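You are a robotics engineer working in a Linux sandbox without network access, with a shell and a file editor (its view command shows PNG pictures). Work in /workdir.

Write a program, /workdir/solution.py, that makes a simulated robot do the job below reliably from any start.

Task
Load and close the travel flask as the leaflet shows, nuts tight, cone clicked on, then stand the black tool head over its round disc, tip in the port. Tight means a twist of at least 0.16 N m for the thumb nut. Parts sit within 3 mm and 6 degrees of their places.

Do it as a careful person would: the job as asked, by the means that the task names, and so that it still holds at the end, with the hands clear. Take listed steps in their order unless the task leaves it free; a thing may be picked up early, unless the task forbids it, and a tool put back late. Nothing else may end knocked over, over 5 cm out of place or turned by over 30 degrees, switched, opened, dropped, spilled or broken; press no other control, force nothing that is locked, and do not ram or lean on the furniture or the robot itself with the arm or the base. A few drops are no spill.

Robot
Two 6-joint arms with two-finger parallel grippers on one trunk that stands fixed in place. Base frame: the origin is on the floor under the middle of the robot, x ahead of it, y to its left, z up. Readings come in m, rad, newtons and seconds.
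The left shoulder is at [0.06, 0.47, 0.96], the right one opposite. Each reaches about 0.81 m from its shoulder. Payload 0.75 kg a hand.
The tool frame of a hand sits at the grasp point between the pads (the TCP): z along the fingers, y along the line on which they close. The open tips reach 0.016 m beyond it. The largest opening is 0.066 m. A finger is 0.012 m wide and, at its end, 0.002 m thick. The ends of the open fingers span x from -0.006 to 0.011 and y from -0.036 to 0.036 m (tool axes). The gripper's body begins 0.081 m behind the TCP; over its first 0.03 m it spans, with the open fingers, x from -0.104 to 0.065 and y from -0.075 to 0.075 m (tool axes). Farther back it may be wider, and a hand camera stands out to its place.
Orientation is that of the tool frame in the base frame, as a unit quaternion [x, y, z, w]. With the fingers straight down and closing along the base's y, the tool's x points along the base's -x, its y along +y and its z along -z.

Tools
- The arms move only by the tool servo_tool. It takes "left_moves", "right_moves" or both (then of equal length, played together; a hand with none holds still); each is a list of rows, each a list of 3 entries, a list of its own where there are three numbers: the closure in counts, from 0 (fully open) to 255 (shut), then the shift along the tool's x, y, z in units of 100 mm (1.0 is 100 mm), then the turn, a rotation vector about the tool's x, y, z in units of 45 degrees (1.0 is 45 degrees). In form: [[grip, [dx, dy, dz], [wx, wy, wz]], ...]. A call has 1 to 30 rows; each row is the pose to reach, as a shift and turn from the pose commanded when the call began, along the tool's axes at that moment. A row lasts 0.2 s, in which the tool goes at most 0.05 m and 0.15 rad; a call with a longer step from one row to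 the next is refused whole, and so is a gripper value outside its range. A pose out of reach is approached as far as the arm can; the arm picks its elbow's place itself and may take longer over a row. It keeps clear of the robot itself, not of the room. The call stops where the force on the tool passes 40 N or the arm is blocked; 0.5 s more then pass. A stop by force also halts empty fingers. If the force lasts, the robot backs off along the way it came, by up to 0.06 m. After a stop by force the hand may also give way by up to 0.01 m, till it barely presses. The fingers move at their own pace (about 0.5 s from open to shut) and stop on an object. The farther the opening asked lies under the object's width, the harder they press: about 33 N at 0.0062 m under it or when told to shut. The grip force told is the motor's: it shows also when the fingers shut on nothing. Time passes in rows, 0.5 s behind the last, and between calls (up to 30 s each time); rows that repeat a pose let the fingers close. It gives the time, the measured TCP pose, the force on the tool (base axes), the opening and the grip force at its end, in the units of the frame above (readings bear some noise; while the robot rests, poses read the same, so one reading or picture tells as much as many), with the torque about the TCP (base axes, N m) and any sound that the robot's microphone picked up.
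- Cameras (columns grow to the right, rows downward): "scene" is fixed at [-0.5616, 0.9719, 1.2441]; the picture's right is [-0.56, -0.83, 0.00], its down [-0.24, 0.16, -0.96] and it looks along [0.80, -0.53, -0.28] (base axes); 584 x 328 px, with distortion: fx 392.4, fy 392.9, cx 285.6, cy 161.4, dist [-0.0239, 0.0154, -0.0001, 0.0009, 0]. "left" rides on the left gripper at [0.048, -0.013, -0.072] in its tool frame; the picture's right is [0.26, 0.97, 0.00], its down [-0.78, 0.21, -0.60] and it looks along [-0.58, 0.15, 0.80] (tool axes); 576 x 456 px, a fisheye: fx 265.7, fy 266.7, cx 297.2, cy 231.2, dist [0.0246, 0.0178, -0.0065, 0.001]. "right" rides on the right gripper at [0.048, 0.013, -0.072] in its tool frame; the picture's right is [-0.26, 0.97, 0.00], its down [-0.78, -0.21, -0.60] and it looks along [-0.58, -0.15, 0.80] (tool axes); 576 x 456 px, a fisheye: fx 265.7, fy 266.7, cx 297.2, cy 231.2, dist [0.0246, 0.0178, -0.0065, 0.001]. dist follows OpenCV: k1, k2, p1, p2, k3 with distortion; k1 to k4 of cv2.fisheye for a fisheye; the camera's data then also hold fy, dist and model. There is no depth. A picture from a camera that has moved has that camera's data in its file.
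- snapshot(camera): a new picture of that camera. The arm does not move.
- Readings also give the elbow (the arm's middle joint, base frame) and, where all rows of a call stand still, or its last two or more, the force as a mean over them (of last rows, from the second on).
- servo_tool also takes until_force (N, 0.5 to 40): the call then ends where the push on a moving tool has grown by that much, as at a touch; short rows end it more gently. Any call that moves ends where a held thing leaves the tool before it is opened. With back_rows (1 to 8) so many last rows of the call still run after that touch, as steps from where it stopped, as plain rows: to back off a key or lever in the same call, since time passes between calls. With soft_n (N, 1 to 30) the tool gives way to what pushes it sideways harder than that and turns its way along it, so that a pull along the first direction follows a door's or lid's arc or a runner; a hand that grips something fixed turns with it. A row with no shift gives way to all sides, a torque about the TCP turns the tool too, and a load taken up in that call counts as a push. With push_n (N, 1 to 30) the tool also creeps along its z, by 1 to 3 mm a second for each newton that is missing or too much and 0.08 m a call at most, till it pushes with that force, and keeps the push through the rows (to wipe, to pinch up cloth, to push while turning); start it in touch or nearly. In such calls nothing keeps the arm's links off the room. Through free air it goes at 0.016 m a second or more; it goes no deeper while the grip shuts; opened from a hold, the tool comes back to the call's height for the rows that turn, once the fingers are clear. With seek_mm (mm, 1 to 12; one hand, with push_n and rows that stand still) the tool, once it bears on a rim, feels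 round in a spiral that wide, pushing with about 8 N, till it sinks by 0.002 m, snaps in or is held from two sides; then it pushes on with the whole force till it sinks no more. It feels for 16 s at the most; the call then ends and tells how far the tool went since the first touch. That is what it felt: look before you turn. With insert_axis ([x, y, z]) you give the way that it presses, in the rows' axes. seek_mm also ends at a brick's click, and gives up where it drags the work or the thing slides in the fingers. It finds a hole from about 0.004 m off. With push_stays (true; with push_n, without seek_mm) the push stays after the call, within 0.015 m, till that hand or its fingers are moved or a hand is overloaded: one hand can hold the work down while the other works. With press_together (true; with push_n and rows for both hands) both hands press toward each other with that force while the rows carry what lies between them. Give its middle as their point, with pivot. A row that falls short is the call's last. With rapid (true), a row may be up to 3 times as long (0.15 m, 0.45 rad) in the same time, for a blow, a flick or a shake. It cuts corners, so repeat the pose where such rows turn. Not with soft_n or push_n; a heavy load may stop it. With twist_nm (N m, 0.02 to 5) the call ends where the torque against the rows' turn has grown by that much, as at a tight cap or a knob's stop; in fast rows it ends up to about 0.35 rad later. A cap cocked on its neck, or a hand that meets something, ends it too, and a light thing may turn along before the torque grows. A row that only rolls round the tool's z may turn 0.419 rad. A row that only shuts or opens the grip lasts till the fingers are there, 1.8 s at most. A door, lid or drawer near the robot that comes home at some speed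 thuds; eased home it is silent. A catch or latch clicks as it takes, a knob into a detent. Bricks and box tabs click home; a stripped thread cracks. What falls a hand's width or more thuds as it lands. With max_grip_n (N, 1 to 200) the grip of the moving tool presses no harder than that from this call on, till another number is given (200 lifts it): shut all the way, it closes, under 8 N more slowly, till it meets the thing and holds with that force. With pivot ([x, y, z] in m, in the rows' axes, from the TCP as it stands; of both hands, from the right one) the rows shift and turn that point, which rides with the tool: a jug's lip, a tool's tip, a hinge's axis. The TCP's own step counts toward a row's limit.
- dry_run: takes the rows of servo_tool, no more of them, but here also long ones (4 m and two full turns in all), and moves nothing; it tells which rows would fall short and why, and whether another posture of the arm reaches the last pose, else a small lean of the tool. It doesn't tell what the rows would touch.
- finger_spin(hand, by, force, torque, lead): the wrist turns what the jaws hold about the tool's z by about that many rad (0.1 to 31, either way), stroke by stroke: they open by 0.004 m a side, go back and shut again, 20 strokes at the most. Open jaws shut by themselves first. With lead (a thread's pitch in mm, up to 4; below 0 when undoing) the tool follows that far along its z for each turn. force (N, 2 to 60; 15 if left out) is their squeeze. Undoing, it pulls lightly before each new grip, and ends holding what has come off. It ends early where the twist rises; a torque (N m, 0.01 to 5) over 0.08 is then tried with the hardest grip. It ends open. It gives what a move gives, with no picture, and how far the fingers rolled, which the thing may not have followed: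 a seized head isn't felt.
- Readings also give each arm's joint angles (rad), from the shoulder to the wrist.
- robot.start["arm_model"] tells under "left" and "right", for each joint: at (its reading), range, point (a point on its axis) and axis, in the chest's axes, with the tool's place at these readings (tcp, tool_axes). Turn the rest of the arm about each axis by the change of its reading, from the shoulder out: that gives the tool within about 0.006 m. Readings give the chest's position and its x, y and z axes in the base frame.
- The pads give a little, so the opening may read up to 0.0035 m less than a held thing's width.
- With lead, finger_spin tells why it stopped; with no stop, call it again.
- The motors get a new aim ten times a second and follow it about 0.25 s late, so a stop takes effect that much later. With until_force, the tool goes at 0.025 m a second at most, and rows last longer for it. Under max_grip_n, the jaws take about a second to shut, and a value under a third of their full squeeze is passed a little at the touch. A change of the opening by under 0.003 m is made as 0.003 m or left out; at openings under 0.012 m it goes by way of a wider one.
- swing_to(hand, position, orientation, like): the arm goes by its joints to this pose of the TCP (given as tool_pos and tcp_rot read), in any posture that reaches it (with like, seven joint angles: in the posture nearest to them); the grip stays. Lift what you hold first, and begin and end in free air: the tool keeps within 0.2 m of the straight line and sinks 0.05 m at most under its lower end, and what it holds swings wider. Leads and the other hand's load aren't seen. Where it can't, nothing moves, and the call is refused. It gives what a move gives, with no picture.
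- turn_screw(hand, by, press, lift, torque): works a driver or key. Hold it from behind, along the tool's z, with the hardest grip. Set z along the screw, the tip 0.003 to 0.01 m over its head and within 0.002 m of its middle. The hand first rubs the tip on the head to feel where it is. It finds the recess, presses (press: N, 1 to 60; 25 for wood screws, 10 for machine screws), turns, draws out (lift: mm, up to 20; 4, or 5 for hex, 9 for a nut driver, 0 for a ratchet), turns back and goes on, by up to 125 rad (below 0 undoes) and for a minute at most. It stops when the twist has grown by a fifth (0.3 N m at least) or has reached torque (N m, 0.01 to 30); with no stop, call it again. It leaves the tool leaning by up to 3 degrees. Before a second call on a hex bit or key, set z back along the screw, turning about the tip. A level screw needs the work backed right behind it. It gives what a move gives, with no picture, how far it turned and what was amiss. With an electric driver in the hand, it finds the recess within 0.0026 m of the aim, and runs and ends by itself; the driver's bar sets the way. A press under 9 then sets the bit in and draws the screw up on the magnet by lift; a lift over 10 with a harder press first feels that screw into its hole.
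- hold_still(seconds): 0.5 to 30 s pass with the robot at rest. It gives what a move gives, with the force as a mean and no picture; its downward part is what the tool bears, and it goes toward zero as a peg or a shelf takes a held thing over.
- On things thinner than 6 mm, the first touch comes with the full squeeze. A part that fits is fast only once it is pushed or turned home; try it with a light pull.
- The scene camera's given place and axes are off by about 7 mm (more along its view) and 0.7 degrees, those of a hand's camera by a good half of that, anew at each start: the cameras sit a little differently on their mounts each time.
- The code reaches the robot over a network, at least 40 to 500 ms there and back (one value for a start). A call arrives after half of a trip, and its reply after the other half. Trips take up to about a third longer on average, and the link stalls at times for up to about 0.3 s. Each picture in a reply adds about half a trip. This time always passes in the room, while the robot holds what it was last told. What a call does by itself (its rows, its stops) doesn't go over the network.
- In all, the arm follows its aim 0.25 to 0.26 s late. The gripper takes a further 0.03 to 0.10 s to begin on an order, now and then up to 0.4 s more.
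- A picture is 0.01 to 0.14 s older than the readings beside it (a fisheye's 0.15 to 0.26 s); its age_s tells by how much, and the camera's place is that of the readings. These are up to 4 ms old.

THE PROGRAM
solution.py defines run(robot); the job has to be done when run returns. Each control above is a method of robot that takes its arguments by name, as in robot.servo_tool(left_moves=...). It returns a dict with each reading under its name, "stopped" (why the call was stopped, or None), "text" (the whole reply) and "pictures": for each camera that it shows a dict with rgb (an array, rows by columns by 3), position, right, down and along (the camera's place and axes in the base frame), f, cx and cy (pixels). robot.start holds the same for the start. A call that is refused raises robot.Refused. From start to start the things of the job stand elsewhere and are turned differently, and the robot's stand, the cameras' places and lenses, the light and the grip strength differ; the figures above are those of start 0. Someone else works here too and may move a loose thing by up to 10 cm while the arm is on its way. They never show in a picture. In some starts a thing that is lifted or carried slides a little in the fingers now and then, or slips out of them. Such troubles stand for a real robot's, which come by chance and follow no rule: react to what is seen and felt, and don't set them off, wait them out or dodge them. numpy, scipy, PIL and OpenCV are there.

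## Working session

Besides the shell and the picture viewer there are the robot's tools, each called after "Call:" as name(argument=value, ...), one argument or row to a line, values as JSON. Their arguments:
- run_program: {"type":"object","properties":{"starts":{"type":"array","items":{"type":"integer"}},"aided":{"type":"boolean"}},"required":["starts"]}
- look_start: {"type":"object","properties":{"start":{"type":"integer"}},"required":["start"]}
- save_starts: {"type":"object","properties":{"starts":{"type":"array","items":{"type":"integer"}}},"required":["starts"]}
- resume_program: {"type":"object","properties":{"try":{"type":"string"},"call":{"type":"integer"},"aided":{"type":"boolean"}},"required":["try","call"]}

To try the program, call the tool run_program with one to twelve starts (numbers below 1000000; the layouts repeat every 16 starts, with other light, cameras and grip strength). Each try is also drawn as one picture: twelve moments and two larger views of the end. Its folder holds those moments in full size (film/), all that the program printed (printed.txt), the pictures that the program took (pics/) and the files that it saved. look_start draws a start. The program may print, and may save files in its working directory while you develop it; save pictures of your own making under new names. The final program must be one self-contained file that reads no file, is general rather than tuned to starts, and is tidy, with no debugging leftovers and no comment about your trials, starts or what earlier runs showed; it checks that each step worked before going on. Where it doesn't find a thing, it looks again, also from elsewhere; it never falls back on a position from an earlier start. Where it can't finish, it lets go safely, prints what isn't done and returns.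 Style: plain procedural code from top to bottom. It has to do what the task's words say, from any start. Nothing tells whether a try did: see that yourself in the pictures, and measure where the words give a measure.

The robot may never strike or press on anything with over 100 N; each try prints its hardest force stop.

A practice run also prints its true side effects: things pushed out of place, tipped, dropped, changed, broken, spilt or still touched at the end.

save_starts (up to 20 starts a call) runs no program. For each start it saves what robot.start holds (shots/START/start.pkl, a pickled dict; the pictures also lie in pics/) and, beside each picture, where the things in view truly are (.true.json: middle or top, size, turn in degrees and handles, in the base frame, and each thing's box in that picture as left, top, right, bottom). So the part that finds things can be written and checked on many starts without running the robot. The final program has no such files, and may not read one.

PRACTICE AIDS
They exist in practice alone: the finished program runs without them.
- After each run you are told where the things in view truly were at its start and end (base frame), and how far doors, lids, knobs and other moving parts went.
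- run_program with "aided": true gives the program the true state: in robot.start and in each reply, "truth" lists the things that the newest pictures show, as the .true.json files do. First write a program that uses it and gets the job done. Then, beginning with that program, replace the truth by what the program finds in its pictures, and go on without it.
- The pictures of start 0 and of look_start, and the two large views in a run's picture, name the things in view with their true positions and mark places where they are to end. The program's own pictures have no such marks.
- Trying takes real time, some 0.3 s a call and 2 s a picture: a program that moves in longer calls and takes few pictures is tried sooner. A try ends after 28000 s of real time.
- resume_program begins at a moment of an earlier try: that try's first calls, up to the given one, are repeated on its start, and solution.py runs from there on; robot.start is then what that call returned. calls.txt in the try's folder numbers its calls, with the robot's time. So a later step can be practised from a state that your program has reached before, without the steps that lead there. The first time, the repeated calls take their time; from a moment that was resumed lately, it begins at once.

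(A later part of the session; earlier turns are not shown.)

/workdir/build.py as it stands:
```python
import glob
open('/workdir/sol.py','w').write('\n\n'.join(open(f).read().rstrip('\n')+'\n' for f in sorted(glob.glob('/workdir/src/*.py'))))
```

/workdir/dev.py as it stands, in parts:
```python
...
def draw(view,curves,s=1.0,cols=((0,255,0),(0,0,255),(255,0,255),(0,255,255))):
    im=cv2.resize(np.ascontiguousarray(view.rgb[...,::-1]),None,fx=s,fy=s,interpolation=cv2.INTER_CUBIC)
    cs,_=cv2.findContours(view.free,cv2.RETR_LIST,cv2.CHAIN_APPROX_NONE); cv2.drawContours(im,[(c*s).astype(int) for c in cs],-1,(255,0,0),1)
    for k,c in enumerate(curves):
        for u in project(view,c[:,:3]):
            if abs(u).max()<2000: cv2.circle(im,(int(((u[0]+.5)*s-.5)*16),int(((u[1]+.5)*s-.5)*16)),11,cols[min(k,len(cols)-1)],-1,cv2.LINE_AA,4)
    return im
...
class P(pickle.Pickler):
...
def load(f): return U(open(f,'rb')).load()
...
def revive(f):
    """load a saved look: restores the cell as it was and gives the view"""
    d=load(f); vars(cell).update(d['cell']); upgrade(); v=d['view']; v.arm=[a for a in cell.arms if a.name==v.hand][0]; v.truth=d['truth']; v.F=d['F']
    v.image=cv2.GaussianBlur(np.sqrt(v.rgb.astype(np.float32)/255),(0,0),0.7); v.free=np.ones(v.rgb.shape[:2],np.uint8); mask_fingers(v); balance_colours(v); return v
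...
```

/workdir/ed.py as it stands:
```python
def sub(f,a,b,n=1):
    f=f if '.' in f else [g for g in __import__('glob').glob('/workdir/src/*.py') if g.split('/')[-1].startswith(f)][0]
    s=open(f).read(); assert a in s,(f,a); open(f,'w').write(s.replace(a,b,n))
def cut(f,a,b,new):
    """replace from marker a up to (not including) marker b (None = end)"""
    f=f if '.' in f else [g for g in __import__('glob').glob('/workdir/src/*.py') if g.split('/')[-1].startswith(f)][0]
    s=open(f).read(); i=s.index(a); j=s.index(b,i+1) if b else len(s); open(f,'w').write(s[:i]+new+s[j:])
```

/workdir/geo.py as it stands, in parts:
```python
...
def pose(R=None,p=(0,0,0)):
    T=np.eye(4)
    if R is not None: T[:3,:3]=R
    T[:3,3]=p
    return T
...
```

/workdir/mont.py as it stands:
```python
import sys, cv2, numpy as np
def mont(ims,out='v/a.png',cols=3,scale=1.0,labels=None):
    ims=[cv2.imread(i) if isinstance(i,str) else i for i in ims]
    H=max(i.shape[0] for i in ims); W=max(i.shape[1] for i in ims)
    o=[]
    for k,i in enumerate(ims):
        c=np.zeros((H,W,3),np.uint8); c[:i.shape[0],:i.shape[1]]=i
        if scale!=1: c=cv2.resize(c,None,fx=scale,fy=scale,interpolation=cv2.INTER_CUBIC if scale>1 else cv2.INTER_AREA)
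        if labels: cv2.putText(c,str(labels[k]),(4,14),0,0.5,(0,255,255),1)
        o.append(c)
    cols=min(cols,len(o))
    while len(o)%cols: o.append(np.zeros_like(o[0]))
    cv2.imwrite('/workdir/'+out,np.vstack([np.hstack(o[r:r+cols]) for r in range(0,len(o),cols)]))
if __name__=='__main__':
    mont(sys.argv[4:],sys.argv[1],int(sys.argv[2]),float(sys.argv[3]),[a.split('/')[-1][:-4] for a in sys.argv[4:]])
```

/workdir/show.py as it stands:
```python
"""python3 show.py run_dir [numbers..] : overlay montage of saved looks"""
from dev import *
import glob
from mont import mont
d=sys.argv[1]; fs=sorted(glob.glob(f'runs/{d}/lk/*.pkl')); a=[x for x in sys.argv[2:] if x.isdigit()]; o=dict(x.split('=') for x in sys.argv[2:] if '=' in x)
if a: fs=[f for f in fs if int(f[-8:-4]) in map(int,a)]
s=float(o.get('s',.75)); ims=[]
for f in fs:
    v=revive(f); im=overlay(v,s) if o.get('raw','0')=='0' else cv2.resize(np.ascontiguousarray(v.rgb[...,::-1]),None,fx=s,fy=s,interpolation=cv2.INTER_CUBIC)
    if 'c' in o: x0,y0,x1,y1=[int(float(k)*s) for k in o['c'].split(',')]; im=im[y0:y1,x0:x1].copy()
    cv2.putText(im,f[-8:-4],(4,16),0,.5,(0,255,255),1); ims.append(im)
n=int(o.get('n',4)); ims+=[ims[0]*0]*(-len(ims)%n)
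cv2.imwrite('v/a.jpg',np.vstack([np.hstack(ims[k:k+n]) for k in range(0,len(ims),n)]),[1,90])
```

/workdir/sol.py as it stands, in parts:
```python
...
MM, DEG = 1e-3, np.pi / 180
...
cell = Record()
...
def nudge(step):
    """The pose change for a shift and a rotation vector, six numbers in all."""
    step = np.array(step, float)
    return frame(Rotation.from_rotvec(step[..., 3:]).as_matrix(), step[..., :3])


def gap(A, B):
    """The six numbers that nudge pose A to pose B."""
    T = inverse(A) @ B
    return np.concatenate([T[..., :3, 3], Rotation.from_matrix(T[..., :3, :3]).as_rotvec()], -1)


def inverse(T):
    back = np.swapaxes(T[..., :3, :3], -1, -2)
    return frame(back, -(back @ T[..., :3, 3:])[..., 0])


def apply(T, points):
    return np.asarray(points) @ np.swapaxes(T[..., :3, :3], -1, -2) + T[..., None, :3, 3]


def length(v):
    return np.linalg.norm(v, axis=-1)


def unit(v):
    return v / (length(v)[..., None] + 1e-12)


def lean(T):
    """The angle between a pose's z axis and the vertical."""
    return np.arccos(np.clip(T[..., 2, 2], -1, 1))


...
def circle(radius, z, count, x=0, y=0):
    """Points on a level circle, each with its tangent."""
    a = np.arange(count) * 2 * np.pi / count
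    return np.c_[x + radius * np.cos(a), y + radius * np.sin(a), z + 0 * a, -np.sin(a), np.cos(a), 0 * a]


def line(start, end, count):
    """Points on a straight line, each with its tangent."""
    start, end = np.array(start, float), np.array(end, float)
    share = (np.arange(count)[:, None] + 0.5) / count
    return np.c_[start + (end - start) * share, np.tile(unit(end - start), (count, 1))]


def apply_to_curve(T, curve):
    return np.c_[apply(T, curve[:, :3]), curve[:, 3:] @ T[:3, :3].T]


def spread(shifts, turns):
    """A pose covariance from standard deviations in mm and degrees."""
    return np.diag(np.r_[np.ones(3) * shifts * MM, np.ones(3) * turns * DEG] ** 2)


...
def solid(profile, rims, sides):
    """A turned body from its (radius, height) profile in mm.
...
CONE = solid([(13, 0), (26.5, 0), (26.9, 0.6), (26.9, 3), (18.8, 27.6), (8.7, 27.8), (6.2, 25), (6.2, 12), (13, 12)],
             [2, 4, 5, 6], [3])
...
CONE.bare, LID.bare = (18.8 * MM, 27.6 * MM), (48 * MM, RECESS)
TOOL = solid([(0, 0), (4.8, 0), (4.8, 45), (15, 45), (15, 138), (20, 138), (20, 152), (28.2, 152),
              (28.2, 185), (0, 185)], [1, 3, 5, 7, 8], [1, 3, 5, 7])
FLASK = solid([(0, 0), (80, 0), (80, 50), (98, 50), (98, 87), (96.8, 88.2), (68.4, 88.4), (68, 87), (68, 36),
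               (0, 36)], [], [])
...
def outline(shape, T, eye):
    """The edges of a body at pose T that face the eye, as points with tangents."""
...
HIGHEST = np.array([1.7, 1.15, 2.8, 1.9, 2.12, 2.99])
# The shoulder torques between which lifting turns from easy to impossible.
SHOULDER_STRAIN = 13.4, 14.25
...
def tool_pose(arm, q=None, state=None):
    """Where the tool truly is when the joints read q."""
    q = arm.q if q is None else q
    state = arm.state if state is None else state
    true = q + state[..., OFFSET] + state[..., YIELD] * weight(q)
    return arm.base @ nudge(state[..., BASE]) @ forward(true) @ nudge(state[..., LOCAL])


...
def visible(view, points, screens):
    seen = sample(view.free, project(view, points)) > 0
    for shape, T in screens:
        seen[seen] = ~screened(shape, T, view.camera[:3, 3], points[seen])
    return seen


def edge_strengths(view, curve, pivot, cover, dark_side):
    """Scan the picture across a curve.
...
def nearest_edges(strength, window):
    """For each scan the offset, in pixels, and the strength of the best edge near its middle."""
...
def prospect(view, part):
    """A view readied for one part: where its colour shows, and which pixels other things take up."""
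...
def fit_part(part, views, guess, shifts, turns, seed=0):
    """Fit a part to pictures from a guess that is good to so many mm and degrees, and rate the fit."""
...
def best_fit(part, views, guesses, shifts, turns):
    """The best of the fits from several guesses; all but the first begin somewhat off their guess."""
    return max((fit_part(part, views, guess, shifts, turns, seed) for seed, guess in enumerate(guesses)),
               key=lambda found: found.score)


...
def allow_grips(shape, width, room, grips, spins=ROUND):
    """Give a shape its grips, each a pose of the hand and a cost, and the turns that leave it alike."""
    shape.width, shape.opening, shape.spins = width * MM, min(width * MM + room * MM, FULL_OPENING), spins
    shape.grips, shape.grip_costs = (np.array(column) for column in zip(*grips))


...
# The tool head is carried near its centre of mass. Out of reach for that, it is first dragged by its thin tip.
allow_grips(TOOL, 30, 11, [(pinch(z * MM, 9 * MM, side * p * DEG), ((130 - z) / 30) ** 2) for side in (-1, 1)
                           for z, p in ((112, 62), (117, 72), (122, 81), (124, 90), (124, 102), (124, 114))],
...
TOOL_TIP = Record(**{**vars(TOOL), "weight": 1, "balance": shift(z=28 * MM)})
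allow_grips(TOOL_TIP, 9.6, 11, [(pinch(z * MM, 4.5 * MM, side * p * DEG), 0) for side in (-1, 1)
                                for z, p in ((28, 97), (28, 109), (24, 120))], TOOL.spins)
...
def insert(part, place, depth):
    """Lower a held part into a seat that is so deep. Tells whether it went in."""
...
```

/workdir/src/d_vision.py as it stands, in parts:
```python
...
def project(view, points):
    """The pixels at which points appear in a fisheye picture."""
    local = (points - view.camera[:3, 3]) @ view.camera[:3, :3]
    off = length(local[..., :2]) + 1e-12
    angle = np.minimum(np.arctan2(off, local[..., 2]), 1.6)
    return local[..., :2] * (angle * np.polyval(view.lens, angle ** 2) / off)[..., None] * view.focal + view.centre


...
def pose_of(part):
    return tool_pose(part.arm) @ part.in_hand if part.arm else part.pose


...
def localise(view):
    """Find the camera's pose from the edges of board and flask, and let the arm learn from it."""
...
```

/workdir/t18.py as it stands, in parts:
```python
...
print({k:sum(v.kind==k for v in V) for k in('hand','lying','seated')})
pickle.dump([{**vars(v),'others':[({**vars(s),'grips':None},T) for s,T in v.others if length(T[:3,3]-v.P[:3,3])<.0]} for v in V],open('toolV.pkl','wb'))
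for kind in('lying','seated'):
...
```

View /workdir/v/a.jpg

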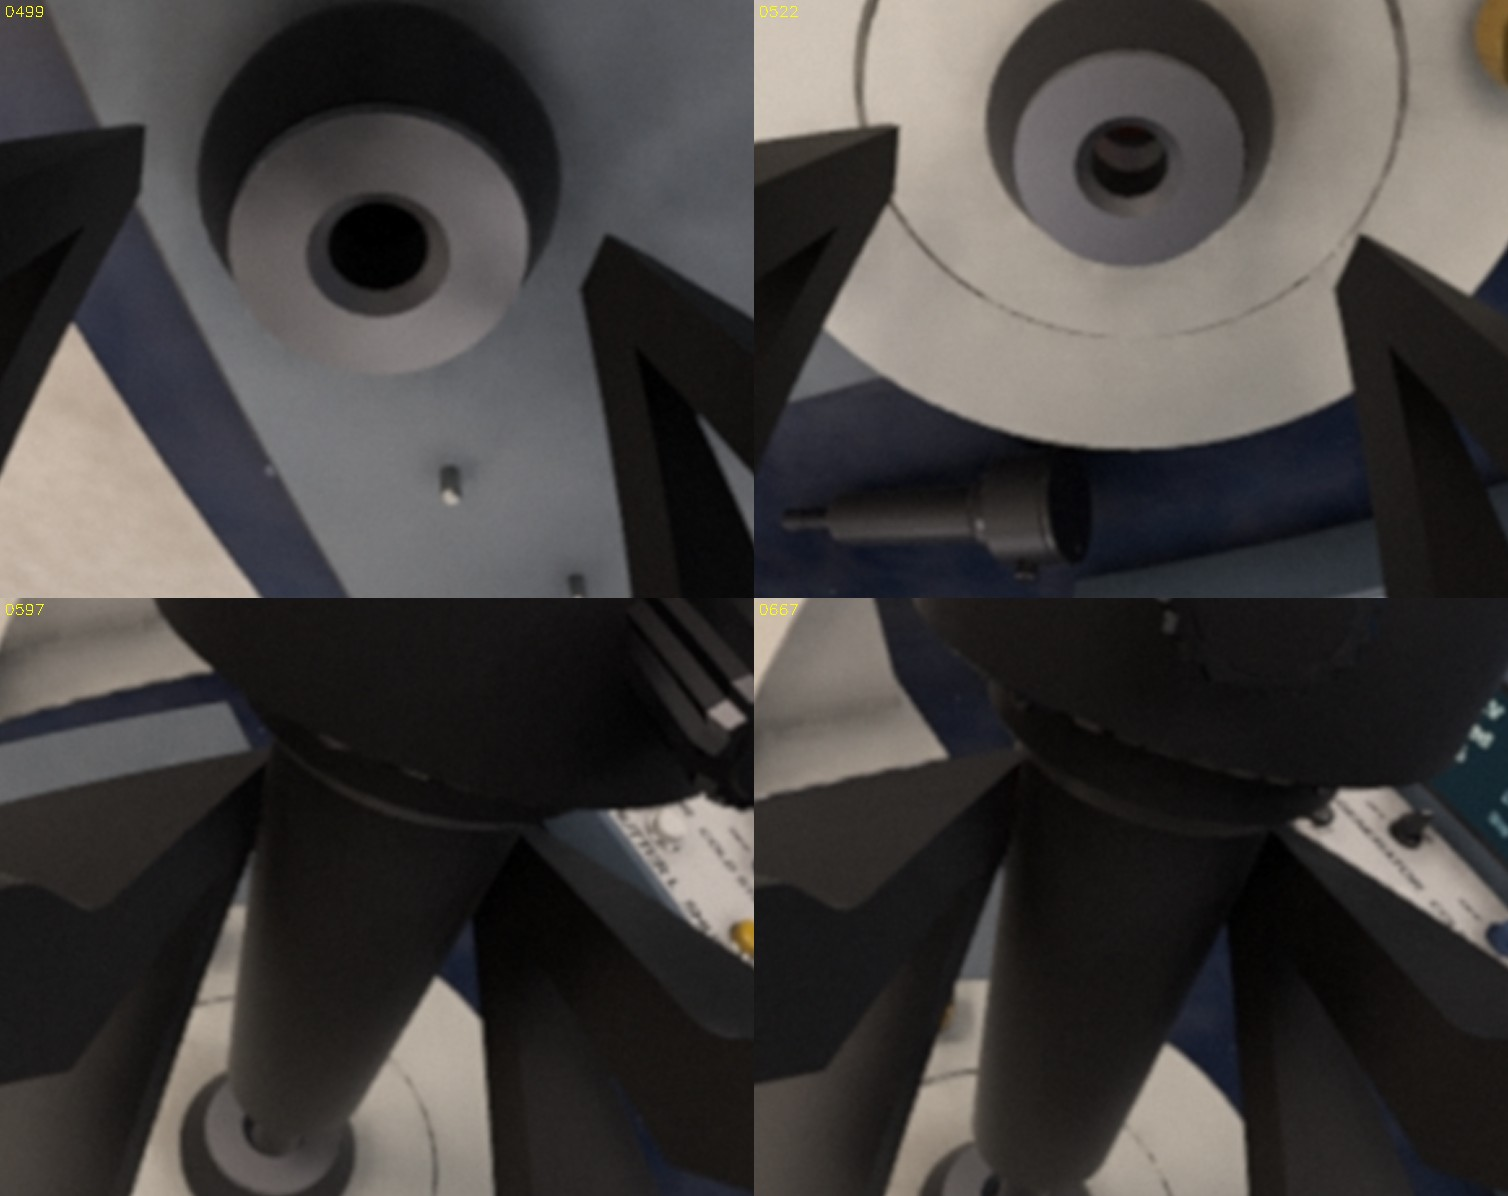

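```bash
cd /workdir; python3 show.py 027_start62 597 607 667 677 805 809 s=5 n=3 c=205,255,305,365 raw=1; cp v/a.jpg v/b.jpg;  python3 show.py 027_start62 597 607 667 677 805 809 s=5 n=3 c=205,255,305,365; python3 -c "
import cv2,numpy as np
a=cv2.imread('v/b.jpg').astype(np.float32)/255; b=cv2.imread('v/a.jpg').astype(np.float32)/255
cv2.imwrite('v/a.jpg',cv2.resize(np.vstack([a[:550]**.6*255,b[:550]**.6*255]),None,fx=.9,fy=.9))"
```

```text
[ WARN:0@0.095] global loadsave.cpp:1063 imwrite_ Unsupported depth image for selected encoder is fallbacked to CV_8U.
```

View /workdir/v/a.jpg

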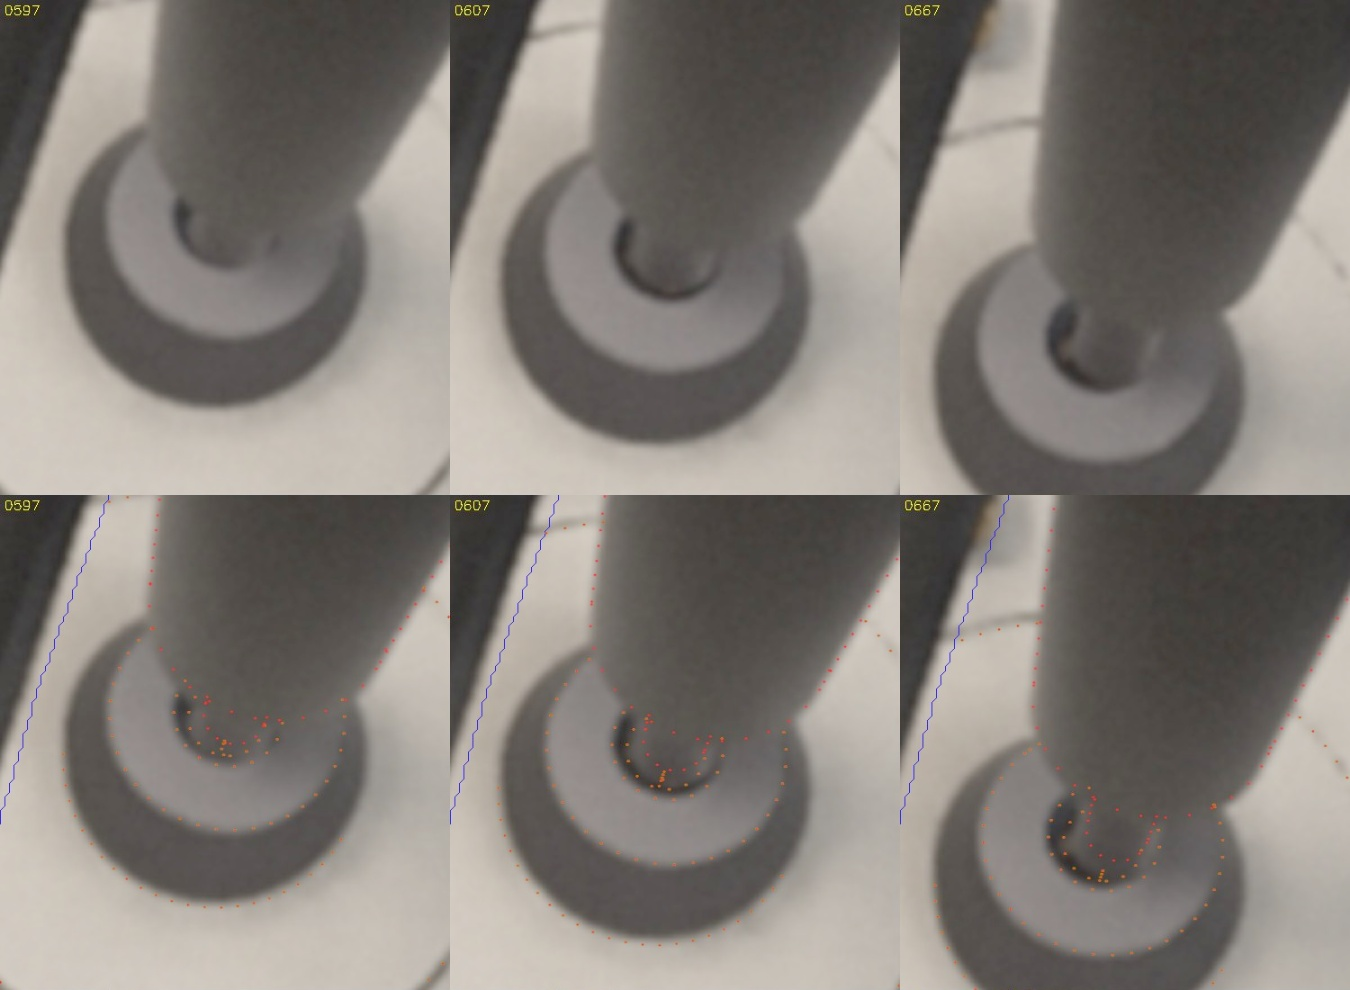

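```bash
cd /workdir; python3 - <<'E'
import json,glob
f=sorted(glob.glob('shots/*/pics/*right.true.json'))[0]
for t in json.load(open(f)) if isinstance(json.load(open(f)),list) else json.load(open(f)).get('things',[]):
    if 'tool' in t['name'] or 'cone' in t['name']: print(t)
E
python3 - <<'E'
import sys; sys.path.insert(0,'/workdir')
from dev import *
import glob
# close lying views of the tip (drag approach)
out=[]
for d in sorted(glob.glob('/workdir/runs/027_start*')):
    for f in sorted(glob.glob(d+'/lk/*.pkl'))[-90:]:
        dd=load(f); tool=dd['cell']['parts'][5]
        if tool.shape is TOOL_TIP: out.append((f,round(length(dd['view'].camera[:3,3]-tool.pose[:3,3])*1e3)))
print(out)
E
```

```text
{'name': 'tool head', 'centre': [0.605, -0.004, 0.825], 'size': [0.066, 0.057, 0.185], 'yaw': 147.0, 'tilt': 83, 'foot_top_z': [0.776, 0.873], 'box': [603, 193, 613, 216]}
{'name': 'port cone', 'centre': [0.347, 0.025, 0.821], 'size': [0.054, 0.054, 0.027], 'yaw': -90.0, 'tilt': 0, 'foot_top_z': [0.808, 0.835]}
[('/workdir/runs/027_start52/lk/0633.pkl', 149), ('/workdir/runs/027_start52/lk/0636.pkl', 123), ('/workdir/runs/027_start52/lk/0653.pkl', 142), ('/workdir/runs/027_start52/lk/0656.pkl', 142), ('/workdir/runs/027_start52/lk/0659.pkl', 117), ('/workdir/runs/027_start56/lk/0581.pkl', 149), ('/workdir/runs/027_start56/lk/0584.pkl', 124), ('/workdir/runs/027_start58/lk/0766.pkl', 136), ('/workdir/runs/027_start58/lk/0769.pkl', 110), ('/workdir/runs/027_start58/lk/0789.pkl', 131), ('/workdir/runs/027_start58/lk/0792.pkl', 107), ('/workdir/runs/027_start62/lk/0538.pkl', 144), ('/workdir/runs/027_start62/lk/0541.pkl', 117)]
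```

```bash
cd /workdir; python3 - <<'E'
from dev import *
ims=[]
for f in ['runs/027_start52/lk/0636.pkl','runs/027_start58/lk/0769.pkl','runs/027_start58/lk/0792.pkl','runs/027_start62/lk/0541.pkl']:
    v=revive(f); tool=cell.parts[5]; s=5
    c=project(v,apply(tool.pose,[[0,0,.035]]))[0]; x0,y0=int(c[0]-75),int(c[1]-55)
    v.rgb=(255*(v.rgb/255)**.55).astype(np.uint8)
    im=draw(v,[np.zeros((0,6)),outline(TOOL,tool.pose,v.camera[:3,3])],s); ims.append(im[y0*s:(y0+110)*s,x0*s:(x0+150)*s])
cv2.imwrite('v/a.jpg',np.vstack([np.hstack(ims[:2]),np.hstack(ims[2:])]),[1,90])
E
```

```text
(no output)
```

View /workdir/v/a.jpg

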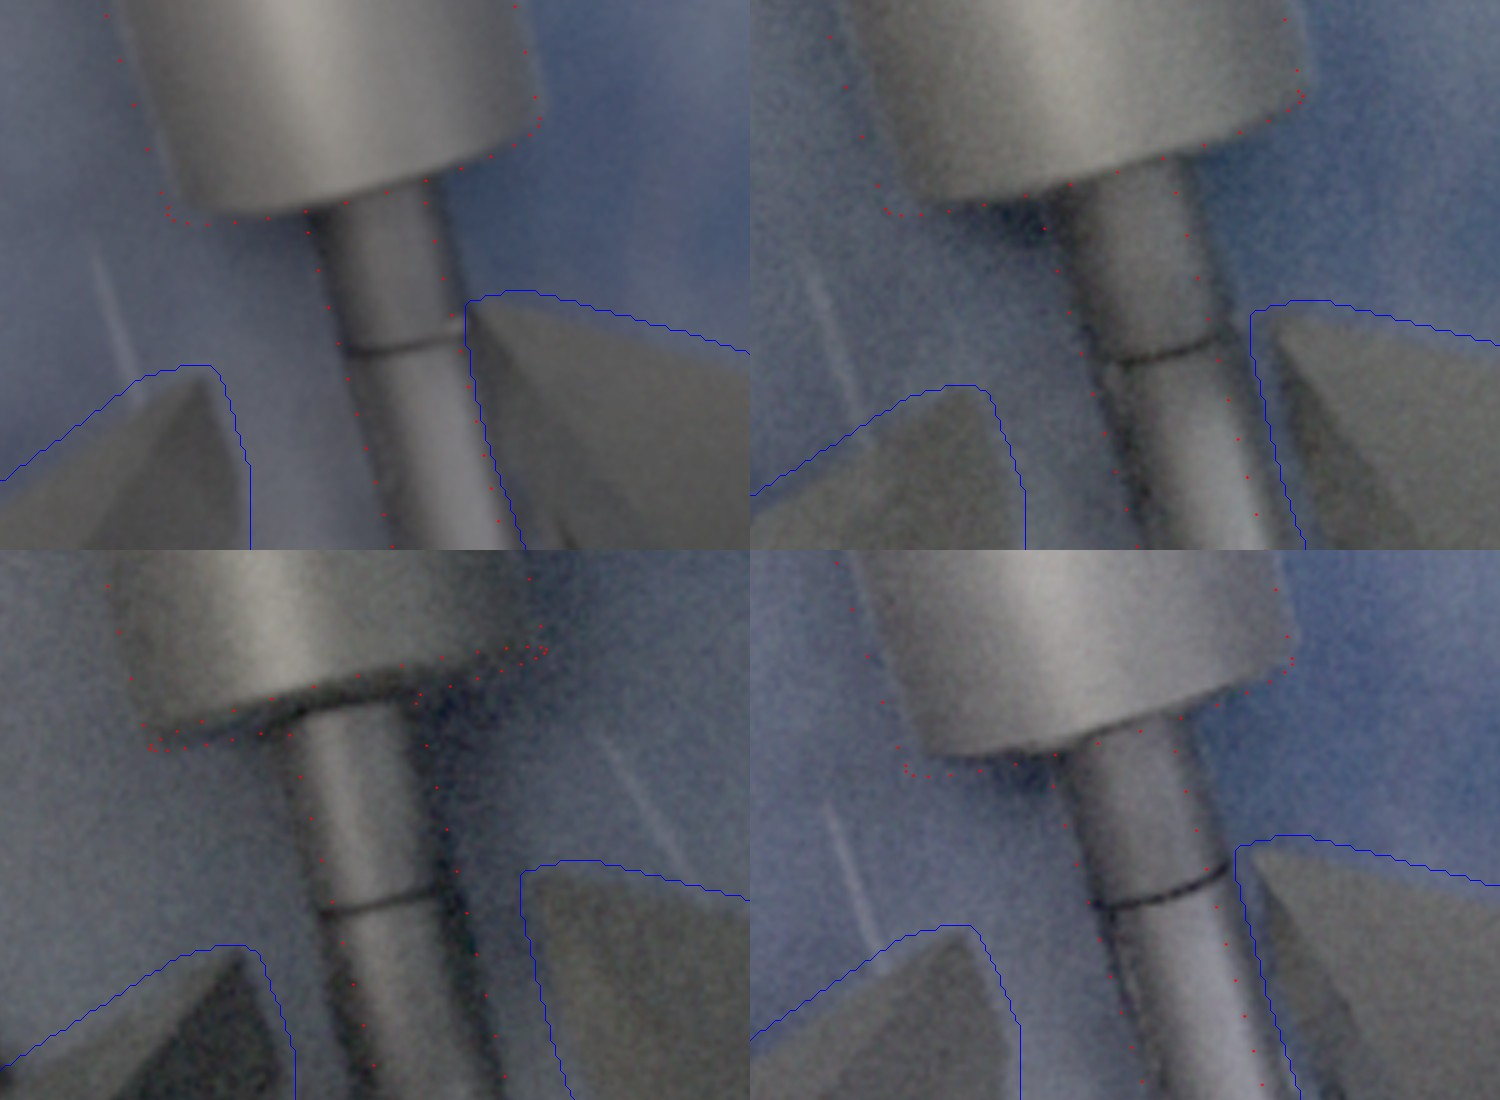

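```bash
cd /workdir; python3 - <<'E'
from dev import *
import glob,collections
O=collections.defaultdict(list)
for d in sorted(glob.glob('runs/027_start*')):
    for f in sorted(glob.glob(d+'/lk/*.pkl'))[::2]:
        dd=load(f)
        for a in dd['cell']['arms']:
            if a.part: O[a.part.name.split()[-1]].append(a.opening*1e3)
for k,x in O.items(): print(k,len(x),np.percentile(x,[5,25,50,75,95]))
E
cat ba.py | head -60
```

```text
puck 53 [11.9 12.  12.  12.1 12.1]
lid 9 [46.2 46.5 47.9 48.  48.2]
nut 29 [22.4 22.5 22.6 22.7 22.9]
disc 11 [24.7 24.8 25.  25.1 25.2]
cone 7 [52.3 52.5 52.8 53.  53. ]
head 57 [29.  29.  29.3 29.3 29.3]
from tomo import *
V=looks('runs/008_start2/lk/*.pkl')+looks('runs/012_start2/lk/*.pkl')
P={p.name:p for p in cell.parts}
XY=dict(flask=(0,0),lid=(0,225),disc=(45,-185),cone=(-68,-155),p1=(0,-340),p2=(67,-298),p3=(-109,-362),n1=(-102,-237),n2=(-48,-277))
for n,k in(('lid','lid'),('disc','disc'),('cone','cone'),('orange puck','p1'),('purple puck','p2'),('teal puck','p3'),('second nut','n1'),('first nut','n2')): P[n].pose=shift(*np.array(XY[k])*MM)
own=dict(flask=FLASK,lid=LID,disc=DISC,cone=CONE,p1=PUCK,p2=PUCK,p3=PUCK,n1=NUT,n2=NUT)
pk=['p1','p2','p3']; nt=['n1','n2']
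# name: (bodies, r, z, sigma z, model point for visibility)
C=dict(fo=(['flask'],96.8,90,2,(96.8,90)),fi=(['flask'],68.3,90,2,(69,90)),lo=(['lid'],96.4,12,2,(96.4,12)),lb=(['lid'],48.3,6.5,2,(48.3,5.5)),lb0=(['lid'],48,0,2,(48.3,0)),lr=(['lid'],57.5,12,2,(56.6,12)),
 do=(['disc'],55.2,9.5,2,(55.3,9)),db=(['disc'],12.4,20,2,(12.9,20)),dh=(['disc'],6.6,20,2,(7,20)),
 cb=(['cone'],27,0,2,(27,0)),ct=(['cone'],18.9,27,2,(18.9,27)),cp=(['cone'],8.5,27,2,(8.5,27)),ch=(['cone'],6.1,25,2,(6.1,24.5)),
 pb=(pk,25,0,2,(25,0)),pt=(pk,25,16,2,(25,16)),ps=(pk,6.1,44,.1,(6.1,44)),nt=(nt,12,15,2,(12,15)),nh=(nt,2.7,15,.3,(2.7,15)),nb=(nt,12,5,2,(12,5)))
par={}; 
def add(k,v,s): par[k]=[len(par),v*MM,v*MM,s*MM]
for k,(b,r,z,sz,_) in C.items(): add(k+'.r',r,2); add(k+'.z',z,sz)
for k,(x,y) in XY.items(): add(k+'.x',x,.05 if k in('flask','lid') else .3); add(k+'.y',y,.05 if k in('flask','lid') else .3)
for k,v in dict(x0=-109.3,x1=109.3,y0=-379.5,y1=329.7,bz=0).items(): add(k,v,2)
add('hole.r',3.15,1); add('hole.y',83.1,1); add('hole.z',12,.3)
for k in range(3): add(f'ring{k}.r',[25.7,29.1,36.1][k],1)
add('ring.z',44,2)
g=lambda k:par[k][1]; n=len(par); cam0=[v.camera.copy() for v in V]; B=bodies()
def curves():
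    for k,(bs,_,_,_,m) in C.items():
        for b in bs:
            c=circle(g(k+'.r'),g(k+'.z'),int(np.clip(m[0]*2,20,120)),g(b+'.x'),g(b+'.y')); vis=circle(m[0]*MM,m[1]*MM,len(c),*np.array(XY[b])*MM)[:,:3]
            rad=np.c_[c[:,4],-c[:,3],0*c[:,0]]; yield k,c,vis,{k+'.r':rad,k+'.z':UP,b+'.x':np.eye(3)[0],b+'.y':np.eye(3)[1]}
    for k,a,b,ax in(('x0',('x0','y0'),('x0','y1'),0),('x1',('x1','y0'),('x1','y1'),0),('y0',('x0','y0'),('x1','y0'),1),('y1',('x0','y1'),('x1','y1'),1)):
        c=line((g(a[0]),g(a[1]),g('bz')),(g(b[0]),g(b[1]),g('bz')),150 if ax==0 else 50); yield k,c,c[:,:3]+[0,0,.002],{k:np.eye(3)[ax],'bz':UP}
    for s in(-1,1):
        c=circle(g('hole.r'),g('hole.z'),16,g('lid.x'),g('lid.y')+s*g('hole.y')); yield 'hole',c,c[:,:3]+[0,0,.001],{'hole.r':np.c_[c[:,4],-c[:,3],0*c[:,0]],'hole.y':s*np.eye(3)[1],'hole.z':UP,'lid.x':np.eye(3)[0],'lid.y':np.eye(3)[1]}
    for a in np.arange(3)*120*DEG:
        for k in(0,1):
            d=np.r_[np.cos(a),np.sin(a),0]; c=circle(g(f'ring{k}.r'),g('ring.z'),40,*(d[:2]*g('ring2.r'))); yield f'ring{k}',c,c[:,:3],{f'ring{k}.r':np.c_[c[:,4],-c[:,3],0*c[:,0]],'ring.z':UP,'ring2.r':d}
VIS={}
for it in range(9):
    N=n+6*len(V); H=np.zeros((N,N)); b=np.zeros(N); st={}; w=[2,2,1.5,1.5,1,1,1,1,1][it]
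    for i,v in enumerate(V):
        for j,(k,c,vis,J) in enumerate(curves()):
            if (i,j) not in VIS: VIS[i,j]=visible(v,vis,B)&(length(vis-v.camera[:3,3])<.42)
            m=VIS[i,j]
            if m.sum()<3: continue
            S,sl=edge_strengths(v,c[m],v.camera,4,False); off,pk_=nearest_edges(S,w); tr=np.clip(pk_/.008-.7,0,1)/(1+(off/w)**2)**2
            A=np.zeros((m.sum(),N)); A[:,n+6*i:n+6*i+6]=-sl; pull=sl[:,:3]@v.camera[:3,:3].T
            for kk,d in J.items(): A[:,par[kk][0]]=(pull*(d[m] if np.ndim(d)==2 else d)).sum(1)
            H+=A.T@(A*tr[:,None]); b+=A.T@(tr*off); st.setdefault(k,[]).append(np.c_[off,tr,pk_])
        s=slice(n+6*i,n+6*i+6); K=np.linalg.inv(spread(1.5,.4)); H[s,s]+=K; b[s]-=K@gap(cam0[i],v.camera)
    for k,(i,x,x0,s) in par.items(): H[i,i]+=1/s**2; b[i]-=(x-x0)/s**2
    d=np.linalg.solve(H,b)
    for k in par: par[k][1]+=d[par[k][0]]
    for i,v in enumerate(V): v.camera=v.camera@nudge(d[n+6*i:n+6*i+6])
for k,x in st.items():
    x=np.vstack(x); print(k,f"{g(k+'.r')*1e3:.2f} {g(k+'.z')*1e3:.2f}" if k+'.z' in par else f"{g(k+'.r' if k+'.r' in par else k)*1e3:.2f}",f'sup {x[:,1].mean():.2f} rms {np.sqrt(np.average(x[:,0]**2,weights=x[:,1])):.2f} pk {np.median(x[:,2]):.3f}',end=' | ')
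print(); print({k:round(float(g(k))*1e3,2) for k in par if k[-2:] in('.x','.y') or k in('bz','ring.z','ring2.r')})
print('cam shift',np.mean([v.camera[:3,3]-c[:3,3] for v,c in zip(V,cam0)],0)*1e3,np.std([v.camera[:3,3]-c[:3,3] for v,c in zip(V,cam0)],0)*1e3)
pickle.dump([v.camera for v in V],open('ba_cams.pkl','wb'))
near=lambda T,d:[(v,T) for v in V if length(v.camera[:3,3]-T[:3,3])<d and sample(v.free,project(v,T[None,:3,3]))[0]]
at=lambda k:shift(g(k+'.x'),g(k+'.y'))
ims=[render(tomo(near(at('lid'),.3),*b),*b,LID.profile) for b in((44,62,-3,17),(91,101,-3,17))]+[render(tomo(near(at('disc'),.24),*b),*b,DISC.profile) for b in((3,17,3,25),(50,60,-3,15))]
ims+=[render(tomo(near(at('cone'),.24),*b),*b,CONE.profile) for b in((3,31,-3,31),)]+[render(tomo(near(at('n1'),.22),*b),*b,NUT.profile) for b in((0,16,-3,19),)]+[render(tomo(near(at('p2'),.22),*b),*b,PUCK.profile) for b in((20,29,-3,21),)]
stack(ims)
```

```bash
cd /workdir; cat > t19.py <<'E'
# bundle fit of the tool's profile
from dev import *
import sol
np.set_printoptions(precision=2)
V=[Record(**v) for v in pickle.load(open('toolV.pkl','rb'))]
V=[v for v in V if v.kind in sys.argv[1].split(',')]
# params (mm): value, sigma
par=dict(r0=[5.4,1],z0=[0,.3 if len(sys.argv)<3 else 3],r1=[5,1],r2=[14.8,1],z2=[45.5,2],r3=[14.9,.15],r4=[20,1],z4=[143,3],z5=[148.5,3],r6=[27.9,1],z6=[150.5,3],r7=[28,1],z7=[183.5,2])
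K=list(par); x0=np.array([par[k][0] for k in K])*MM; sg=np.array([par[k][1] for k in K])*MM; x=x0.copy()
def prof(x):
    g=dict(zip(K,x)); return np.array([(0,g['z0']),(g['r0'],g['z0']),(g['r0'],.030),(g['r1'],.030),(g['r1'],g['z2']),(g['r2'],g['z2']),(g['r3'],.136),(g['r4'],g['z4']),(g['r4'],g['z5']),(g['r6'],g['z6']),(g['r7'],g['z7']),(0,.185)])
rims=[1,5,7,9,10]; sides=[1,3,5,7,9]; names=['tipend','shoulder','collar','headlow','headtop','s_tip','s_neck','s_body','s_collar','s_head']
def curves(p,T,eye):
    local=apply(inverse(T),[eye])[0]; C=[];L=[]
    for j,i in enumerate(rims): n=[40,60,60,80,80][j]; C.append(circle(*p[i],n)); L+=[j]*n
    for j,i in enumerate(sides):
        (r0,z0),(r1,z1)=p[i:i+2]; c=np.clip((r0+(local[2]-z0)*(r1-r0)/(z1-z0))/length(local[:2]),-1,1); n=[8,4,24,2,10][j]
        for a in np.arctan2(local[1],local[0])+np.arccos(c)*np.array([-1,1]): C.append(line((r0*np.cos(a),r0*np.sin(a),z0),(r1*np.cos(a),r1*np.sin(a),z1),n)); L+=[5+j]*n
    return apply_to_curve(T,np.vstack(C)),np.array(L)
n=len(K)
for v in V:
    v.K=np.linalg.inv(dict(hand=spread((3,1,3),(3,4,.1)),lying=spread(1,(.4,.4,.1)),seated=spread(1,(.7,.7,.1)))[v.kind]); v.P=v.P0@TOOL.middle; v.Pi=v.P.copy()
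B=inverse(TOOL.middle)
for it,w in enumerate([4,4,3,3,2,2,1.5,1.5,1.2,1,1,1]):
    p=prof(x); S=solid((p*1e3).clip(0),rims,sides); N=n+6*len(V); H=np.zeros((N,N)); b=np.zeros(N); st={}
    for i,v in enumerate(V):
        eye=v.camera[:3,3]; T=v.P@B; c,L=curves(p,T,eye); m=visible(v,c[:,:3],[(S,T)])
        if v.kind=='seated': m&=c[:,2]>.134
        if v.kind=='lying': m&=c[:,2]>-.005
        if m.sum()<10: continue
        s,sl=edge_strengths(v,c[m],v.P,8,False); off,pk=nearest_edges(s,w); tr=np.clip(pk/.008-.7,0,1)/(1+(off/w)**2)**2
        A=np.zeros((m.sum(),N)); A[:,n+6*i:n+6*i+6]=sl; pull=sl[:,:3]@v.P[:3,:3].T
        for k in range(n):
            dx=np.zeros(n); dx[k]=1e-5; A[:,k]=(pull*(curves(prof(x+dx),T,eye)[0][m,:3]-c[m,:3])).sum(1)/1e-5
        H+=A.T@(A*tr[:,None]); b+=A.T@(tr*off); st.setdefault(v.kind,[]).append(np.c_[L[m],off,tr,pk])
    for i,v in enumerate(V): s=slice(n+6*i,n+6*i+6); H[s,s]+=v.K; b[s]-=v.K@gap(v.Pi,v.P)
    H[:n,:n]+=np.diag(1/sg**2); b[:n]-=(x-x0)/sg**2; d=np.linalg.solve(H,b); x+=d[:n]
    for i,v in enumerate(V): v.P=v.P@nudge(d[n+6*i:n+6*i+6])
print({k:round(float(a)*1e3,2) for k,a in zip(K,x)})
for kind,a in st.items():
    a=np.vstack(a); print(kind,' | '.join(f'{names[j]} n{(a[:,0]==j).sum()} s{a[a[:,0]==j,2].mean():.2f} pk{np.median(a[a[:,0]==j,3]):.3f}' for j in range(10) if (a[:,0]==j).any()))
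    E=[]
    for v in V:
        if v.kind==kind:
            e=gap(v.P0,v.P@B); l=apply(inverse(v.P0),[v.camera[:3,3]])[0]; E.append([e[:2]@unit(l[:2])*1e3,e[2]*1e3])
    print('  tip shift toward camera, z',np.mean(E,0),np.std(E,0))
E
export OMP_NUM_THREADS=1; time python3 t19.py hand,lying,seated; python3 t19.py hand; python3 t19.py lying,seated 1
```

```text
{'r0': 5.99, 'z0': 0.08, 'r1': 2.9, 'r2': 14.74, 'z2': 45.63, 'r3': 14.75, 'r4': 20.03, 'z4': 141.86, 'z5': 148.5, 'r6': 28.05, 'z6': 151.82, 'r7': 28.31, 'z7': 184.04}
hand tipend n867 s0.66 pk0.080 | shoulder n1330 s0.69 pk0.076 | collar n897 s0.51 pk0.056 | headlow n1424 s0.54 pk0.070 | headtop n616 s0.45 pk0.069 | s_tip n325 s0.55 pk0.054 | s_neck n8 s0.26 pk0.023 | s_body n1494 s0.81 pk0.147 | s_collar n55 s0.49 pk0.077 | s_head n574 s0.52 pk0.080
  tip shift toward camera, z [ 1.34 -0.33] [0.98 0.61]
seated collar n321 s0.60 pk0.074 | headlow n468 s0.60 pk0.079 | headtop n556 s0.66 pk0.090 | s_body n560 s0.67 pk0.175 | s_collar n14 s0.39 pk0.063 | s_head n191 s0.54 pk0.073
  tip shift toward camera, z [-0.41  0.28] [0.95 0.93]
lying tipend n320 s0.63 pk0.046 | shoulder n450 s0.61 pk0.063 | collar n491 s0.58 pk0.041 | headlow n559 s0.70 pk0.112 | headtop n286 s0.68 pk0.068 | s_tip n160 s0.71 pk0.045 | s_neck n81 s0.43 pk0.084 | s_body n607 s0.61 pk0.043 | s_collar n45 s0.60 pk0.122 | s_head n138 s0.51 pk0.047
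  tip shift toward camera, z [-0.29 -0.05] [0.28 0.44]
{'r0': 6.21, 'z0': -0.5, 'r1': 5.87, 'r2': 14.71, 'z2': 46.36, 'r3': 14.43, 'r4': 19.48, 'z4': 143.55, 'z5': 148.5, 'r6': 27.4, 'z6': 153.53, 'r7': 27.45, 'z7': 184.28}
hand tipend n882 s0.64 pk0.077 | shoulder n1114 s0.69 pk0.064 | collar n821 s0.51 pk0.056 | headlow n1315 s0.54 pk0.072 | headtop n686 s0.44 pk0.075 | s_tip n321 s0.55 pk0.056 | s_neck n10 s0.80 pk0.155 | s_body n549 s0.76 pk0.139 | s_collar n47 s0.50 pk0.084 | s_head n723 s0.52 pk0.080
  tip shift toward camera, z [ 0.53 -0.94] [1.08 0.62]
{'r0': 5.86, 'z0': 0.17, 'r1': 2.72, 'r2': 14.5, 'z2': 45.65, 'r3': 15.09, 'r4': 20.16, 'z4': 141.81, 'z5': 148.5, 'r6': 27.89, 'z6': 151.54, 'r7': 28.15, 'z7': 184.27}
seated collar n309 s0.66 pk0.076 | headlow n458 s0.57 pk0.080 | headtop n560 s0.70 pk0.089 | s_body n578 s0.68 pk0.178 | s_collar n12 s0.50 pk0.063 | s_head n243 s0.53 pk0.079
  tip shift toward camera, z [-0.9   0.12] [0.61 0.93]
lying tipend n328 s0.63 pk0.047 | shoulder n462 s0.64 pk0.063 | collar n496 s0.62 pk0.042 | headlow n566 s0.76 pk0.111 | headtop n307 s0.69 pk0.066 | s_tip n160 s0.72 pk0.044 | s_neck n82 s0.41 pk0.087 | s_body n605 s0.64 pk0.044 | s_collar n45 s0.69 pk0.120 | s_head n194 s0.54 pk0.044
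  tip shift toward camera, z [ 0.07 -0.08] [0.39 0.43]
real	0m9.478s
user	0m9.093s
sys	0m0.380s
```

```bash
cd /workdir; python3 - <<'E'
from ed import *
cut('b',"TOOL = solid(","FLASK = solid(","""TOOL = solid([(0, 0), (6, 0), (6, 30), (5, 30), (5, 45.7), (14.75, 45.7), (14.75, 136), (20, 142), (20, 151.8),
              (28.1, 151.8), (28.3, 184), (26, 185), (0, 185)], [1, 5, 7, 9, 10], [1, 5, 9])
""")
sub('f',"allow_grips(TOOL_TIP, 9.6, 11,","allow_grips(TOOL_TIP, 12, 9,")
sub('f',"allow_grips(TOOL, 30, 11,","allow_grips(TOOL, 29.5, 11.5,")
E
python3 build.py; cat > t20.py <<'E'
# in-hand tool fit: residual of the tip's edges
from dev import *
import glob,sol
np.set_printoptions(precision=2)
R=[];ims=[]
for d in sorted(glob.glob('runs/027_start*')):
    for f in sorted(glob.glob(d+'/lk/*.pkl'))[-110:][::2]:
        dd=load(f); tool=dd['cell']['parts'][5]
        if not tool.arm: continue
        v=revive(f); tool=cell.parts[5]; P=pose_of(tool)
        if lean(P)>10*DEG: continue
        old=v.camera.copy(); localise(v); 
        p=prospect(v,tool); g=tool_pose(tool.arm)@tool.gripped; sh,tu=np.array(TOOL.play)
        fo=fit_part(tool,[p],g,sh,tu); sl=best_fit(tool,[p],[g]*3,3*sh+[0,0,2.6],2.5*tu)
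        if sl.score>fo.score+.12: fo=sl
        tip=Record(**{**vars(TOOL),'rims':[1]*8+[5,5,7,9,10],'sides':[1,1,1,5,9]})
        f2=fit_part(Record(shape=tip),[p],fo.pose,1.5,(1.5,1.5,.1)); l=unit((v.camera-P)[:2,3])
        Pn=v.camera@inverse(old)@P
        R.append([(fo.pose-Pn)[:2,3]@l*1e3,(f2.pose-fo.pose)[:2,3]@l*1e3,(f2.pose-fo.pose)[2,3]*1e3,fo.support,f2.support,(v.camera-old)[:2,3]@l*1e3,v.support,fo.colour])
        if len(R)%5==0:
            s=5;c=project(v,P[None,:3,3])[0]; x0,y0=int(c[0]-30),int(c[1]-35); v.rgb=(255*(v.rgb/255)**.6).astype(np.uint8)
            ims.append(draw(v,[outline(TOOL,fo.pose,v.camera[:3,3]),outline(CONE,cell.parts[6].pose,v.camera[:3,3])],s)[y0*s:(y0+60)*s,x0*s:(x0+60)*s])
R=np.array(R); print(len(R),'new-old, weighted-new r, z, sup, sup2, relocalise, vsup, colour'); print(np.percentile(R,[5,25,50,75,95],axis=0))
ims=ims[:10]; cv2.imwrite('v/a.jpg',np.vstack([np.hstack(ims[:5]),np.hstack(ims[5:10])]))
E
export OMP_NUM_THREADS=1; time python3 t20.py
```

```text
42 new-old, weighted-new r, z, sup, sup2, relocalise, vsup, colour
[[ 0.75 -0.18 -0.51  0.57  0.52 -1.24  0.56  0.6 ]
 [ 1.13 -0.02 -0.04  0.61  0.58 -0.7   0.62  0.7 ]
 [ 1.83  0.07 -0.01  0.63  0.61 -0.31  0.65  0.73]
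 [ 2.81  0.16  0.02  0.67  0.65  0.06  0.72  0.83]
 [ 8.82  0.95  0.44  0.76  0.73  0.6   0.77  0.86]]Traceback (most recent call last):
  File "/workdir/t20.py", line 24, in <module>
    ims=ims[:10]; cv2.imwrite('v/a.jpg',np.vstack([np.hstack(ims[:5]),np.hstack(ims[5:10])]))
                                        ~~~~~~~~~^^^^^^^^^^^^^^^^^^^^^^^^^^^^^^^^^^^^^^^^^^^
    return _nx.concatenate(arrs, 0, dtype=dtype, casting=casting)
           ~~~~~~~~~~~~~~~^^^^^^^^^^^^^^^^^^^^^^^^^^^^^^^^^^^^^^^
ValueError: all the input array dimensions except for the concatenation axis must match exactly, but along dimension 1, the array at index 0 has size 1500 and the array at index 1 has size 900

real	0m16.763s
user	0m16.309s
sys	0m0.261s
```

View /workdir/v/a.jpg

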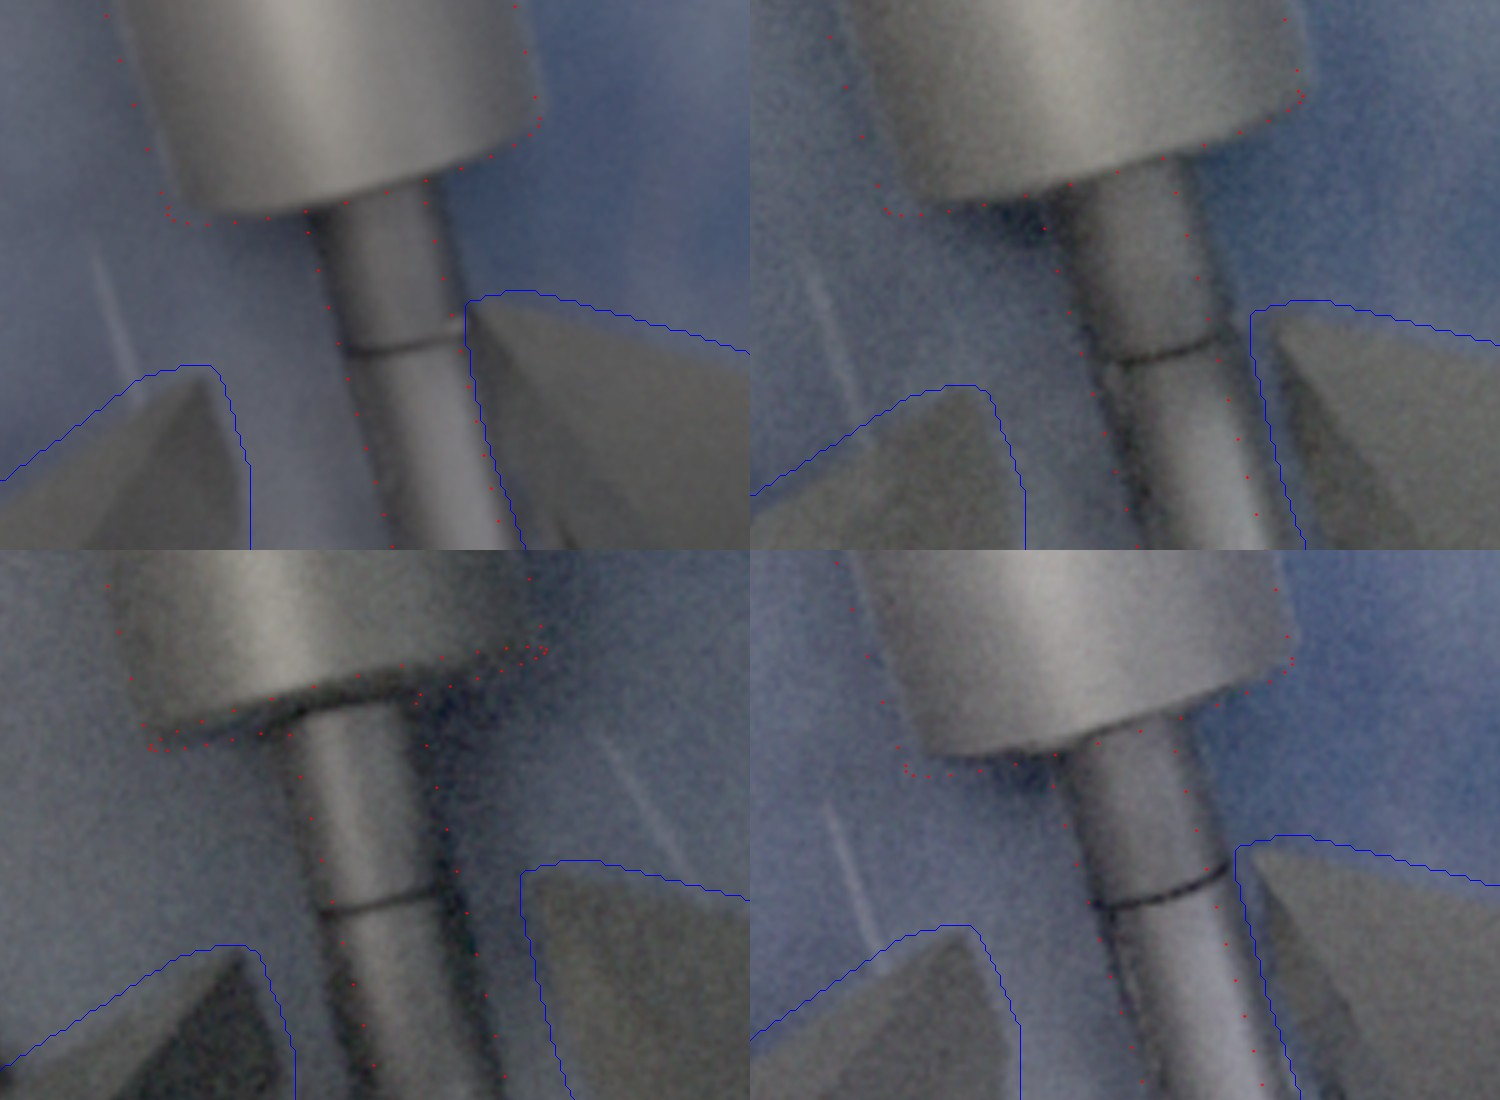

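```bash
cd /workdir; sed -i 's/len(R)%5==0/len(R)%4==0/' t20.py; export OMP_NUM_THREADS=1; python3 t20.py >/dev/null
```

```text
(no output)
```

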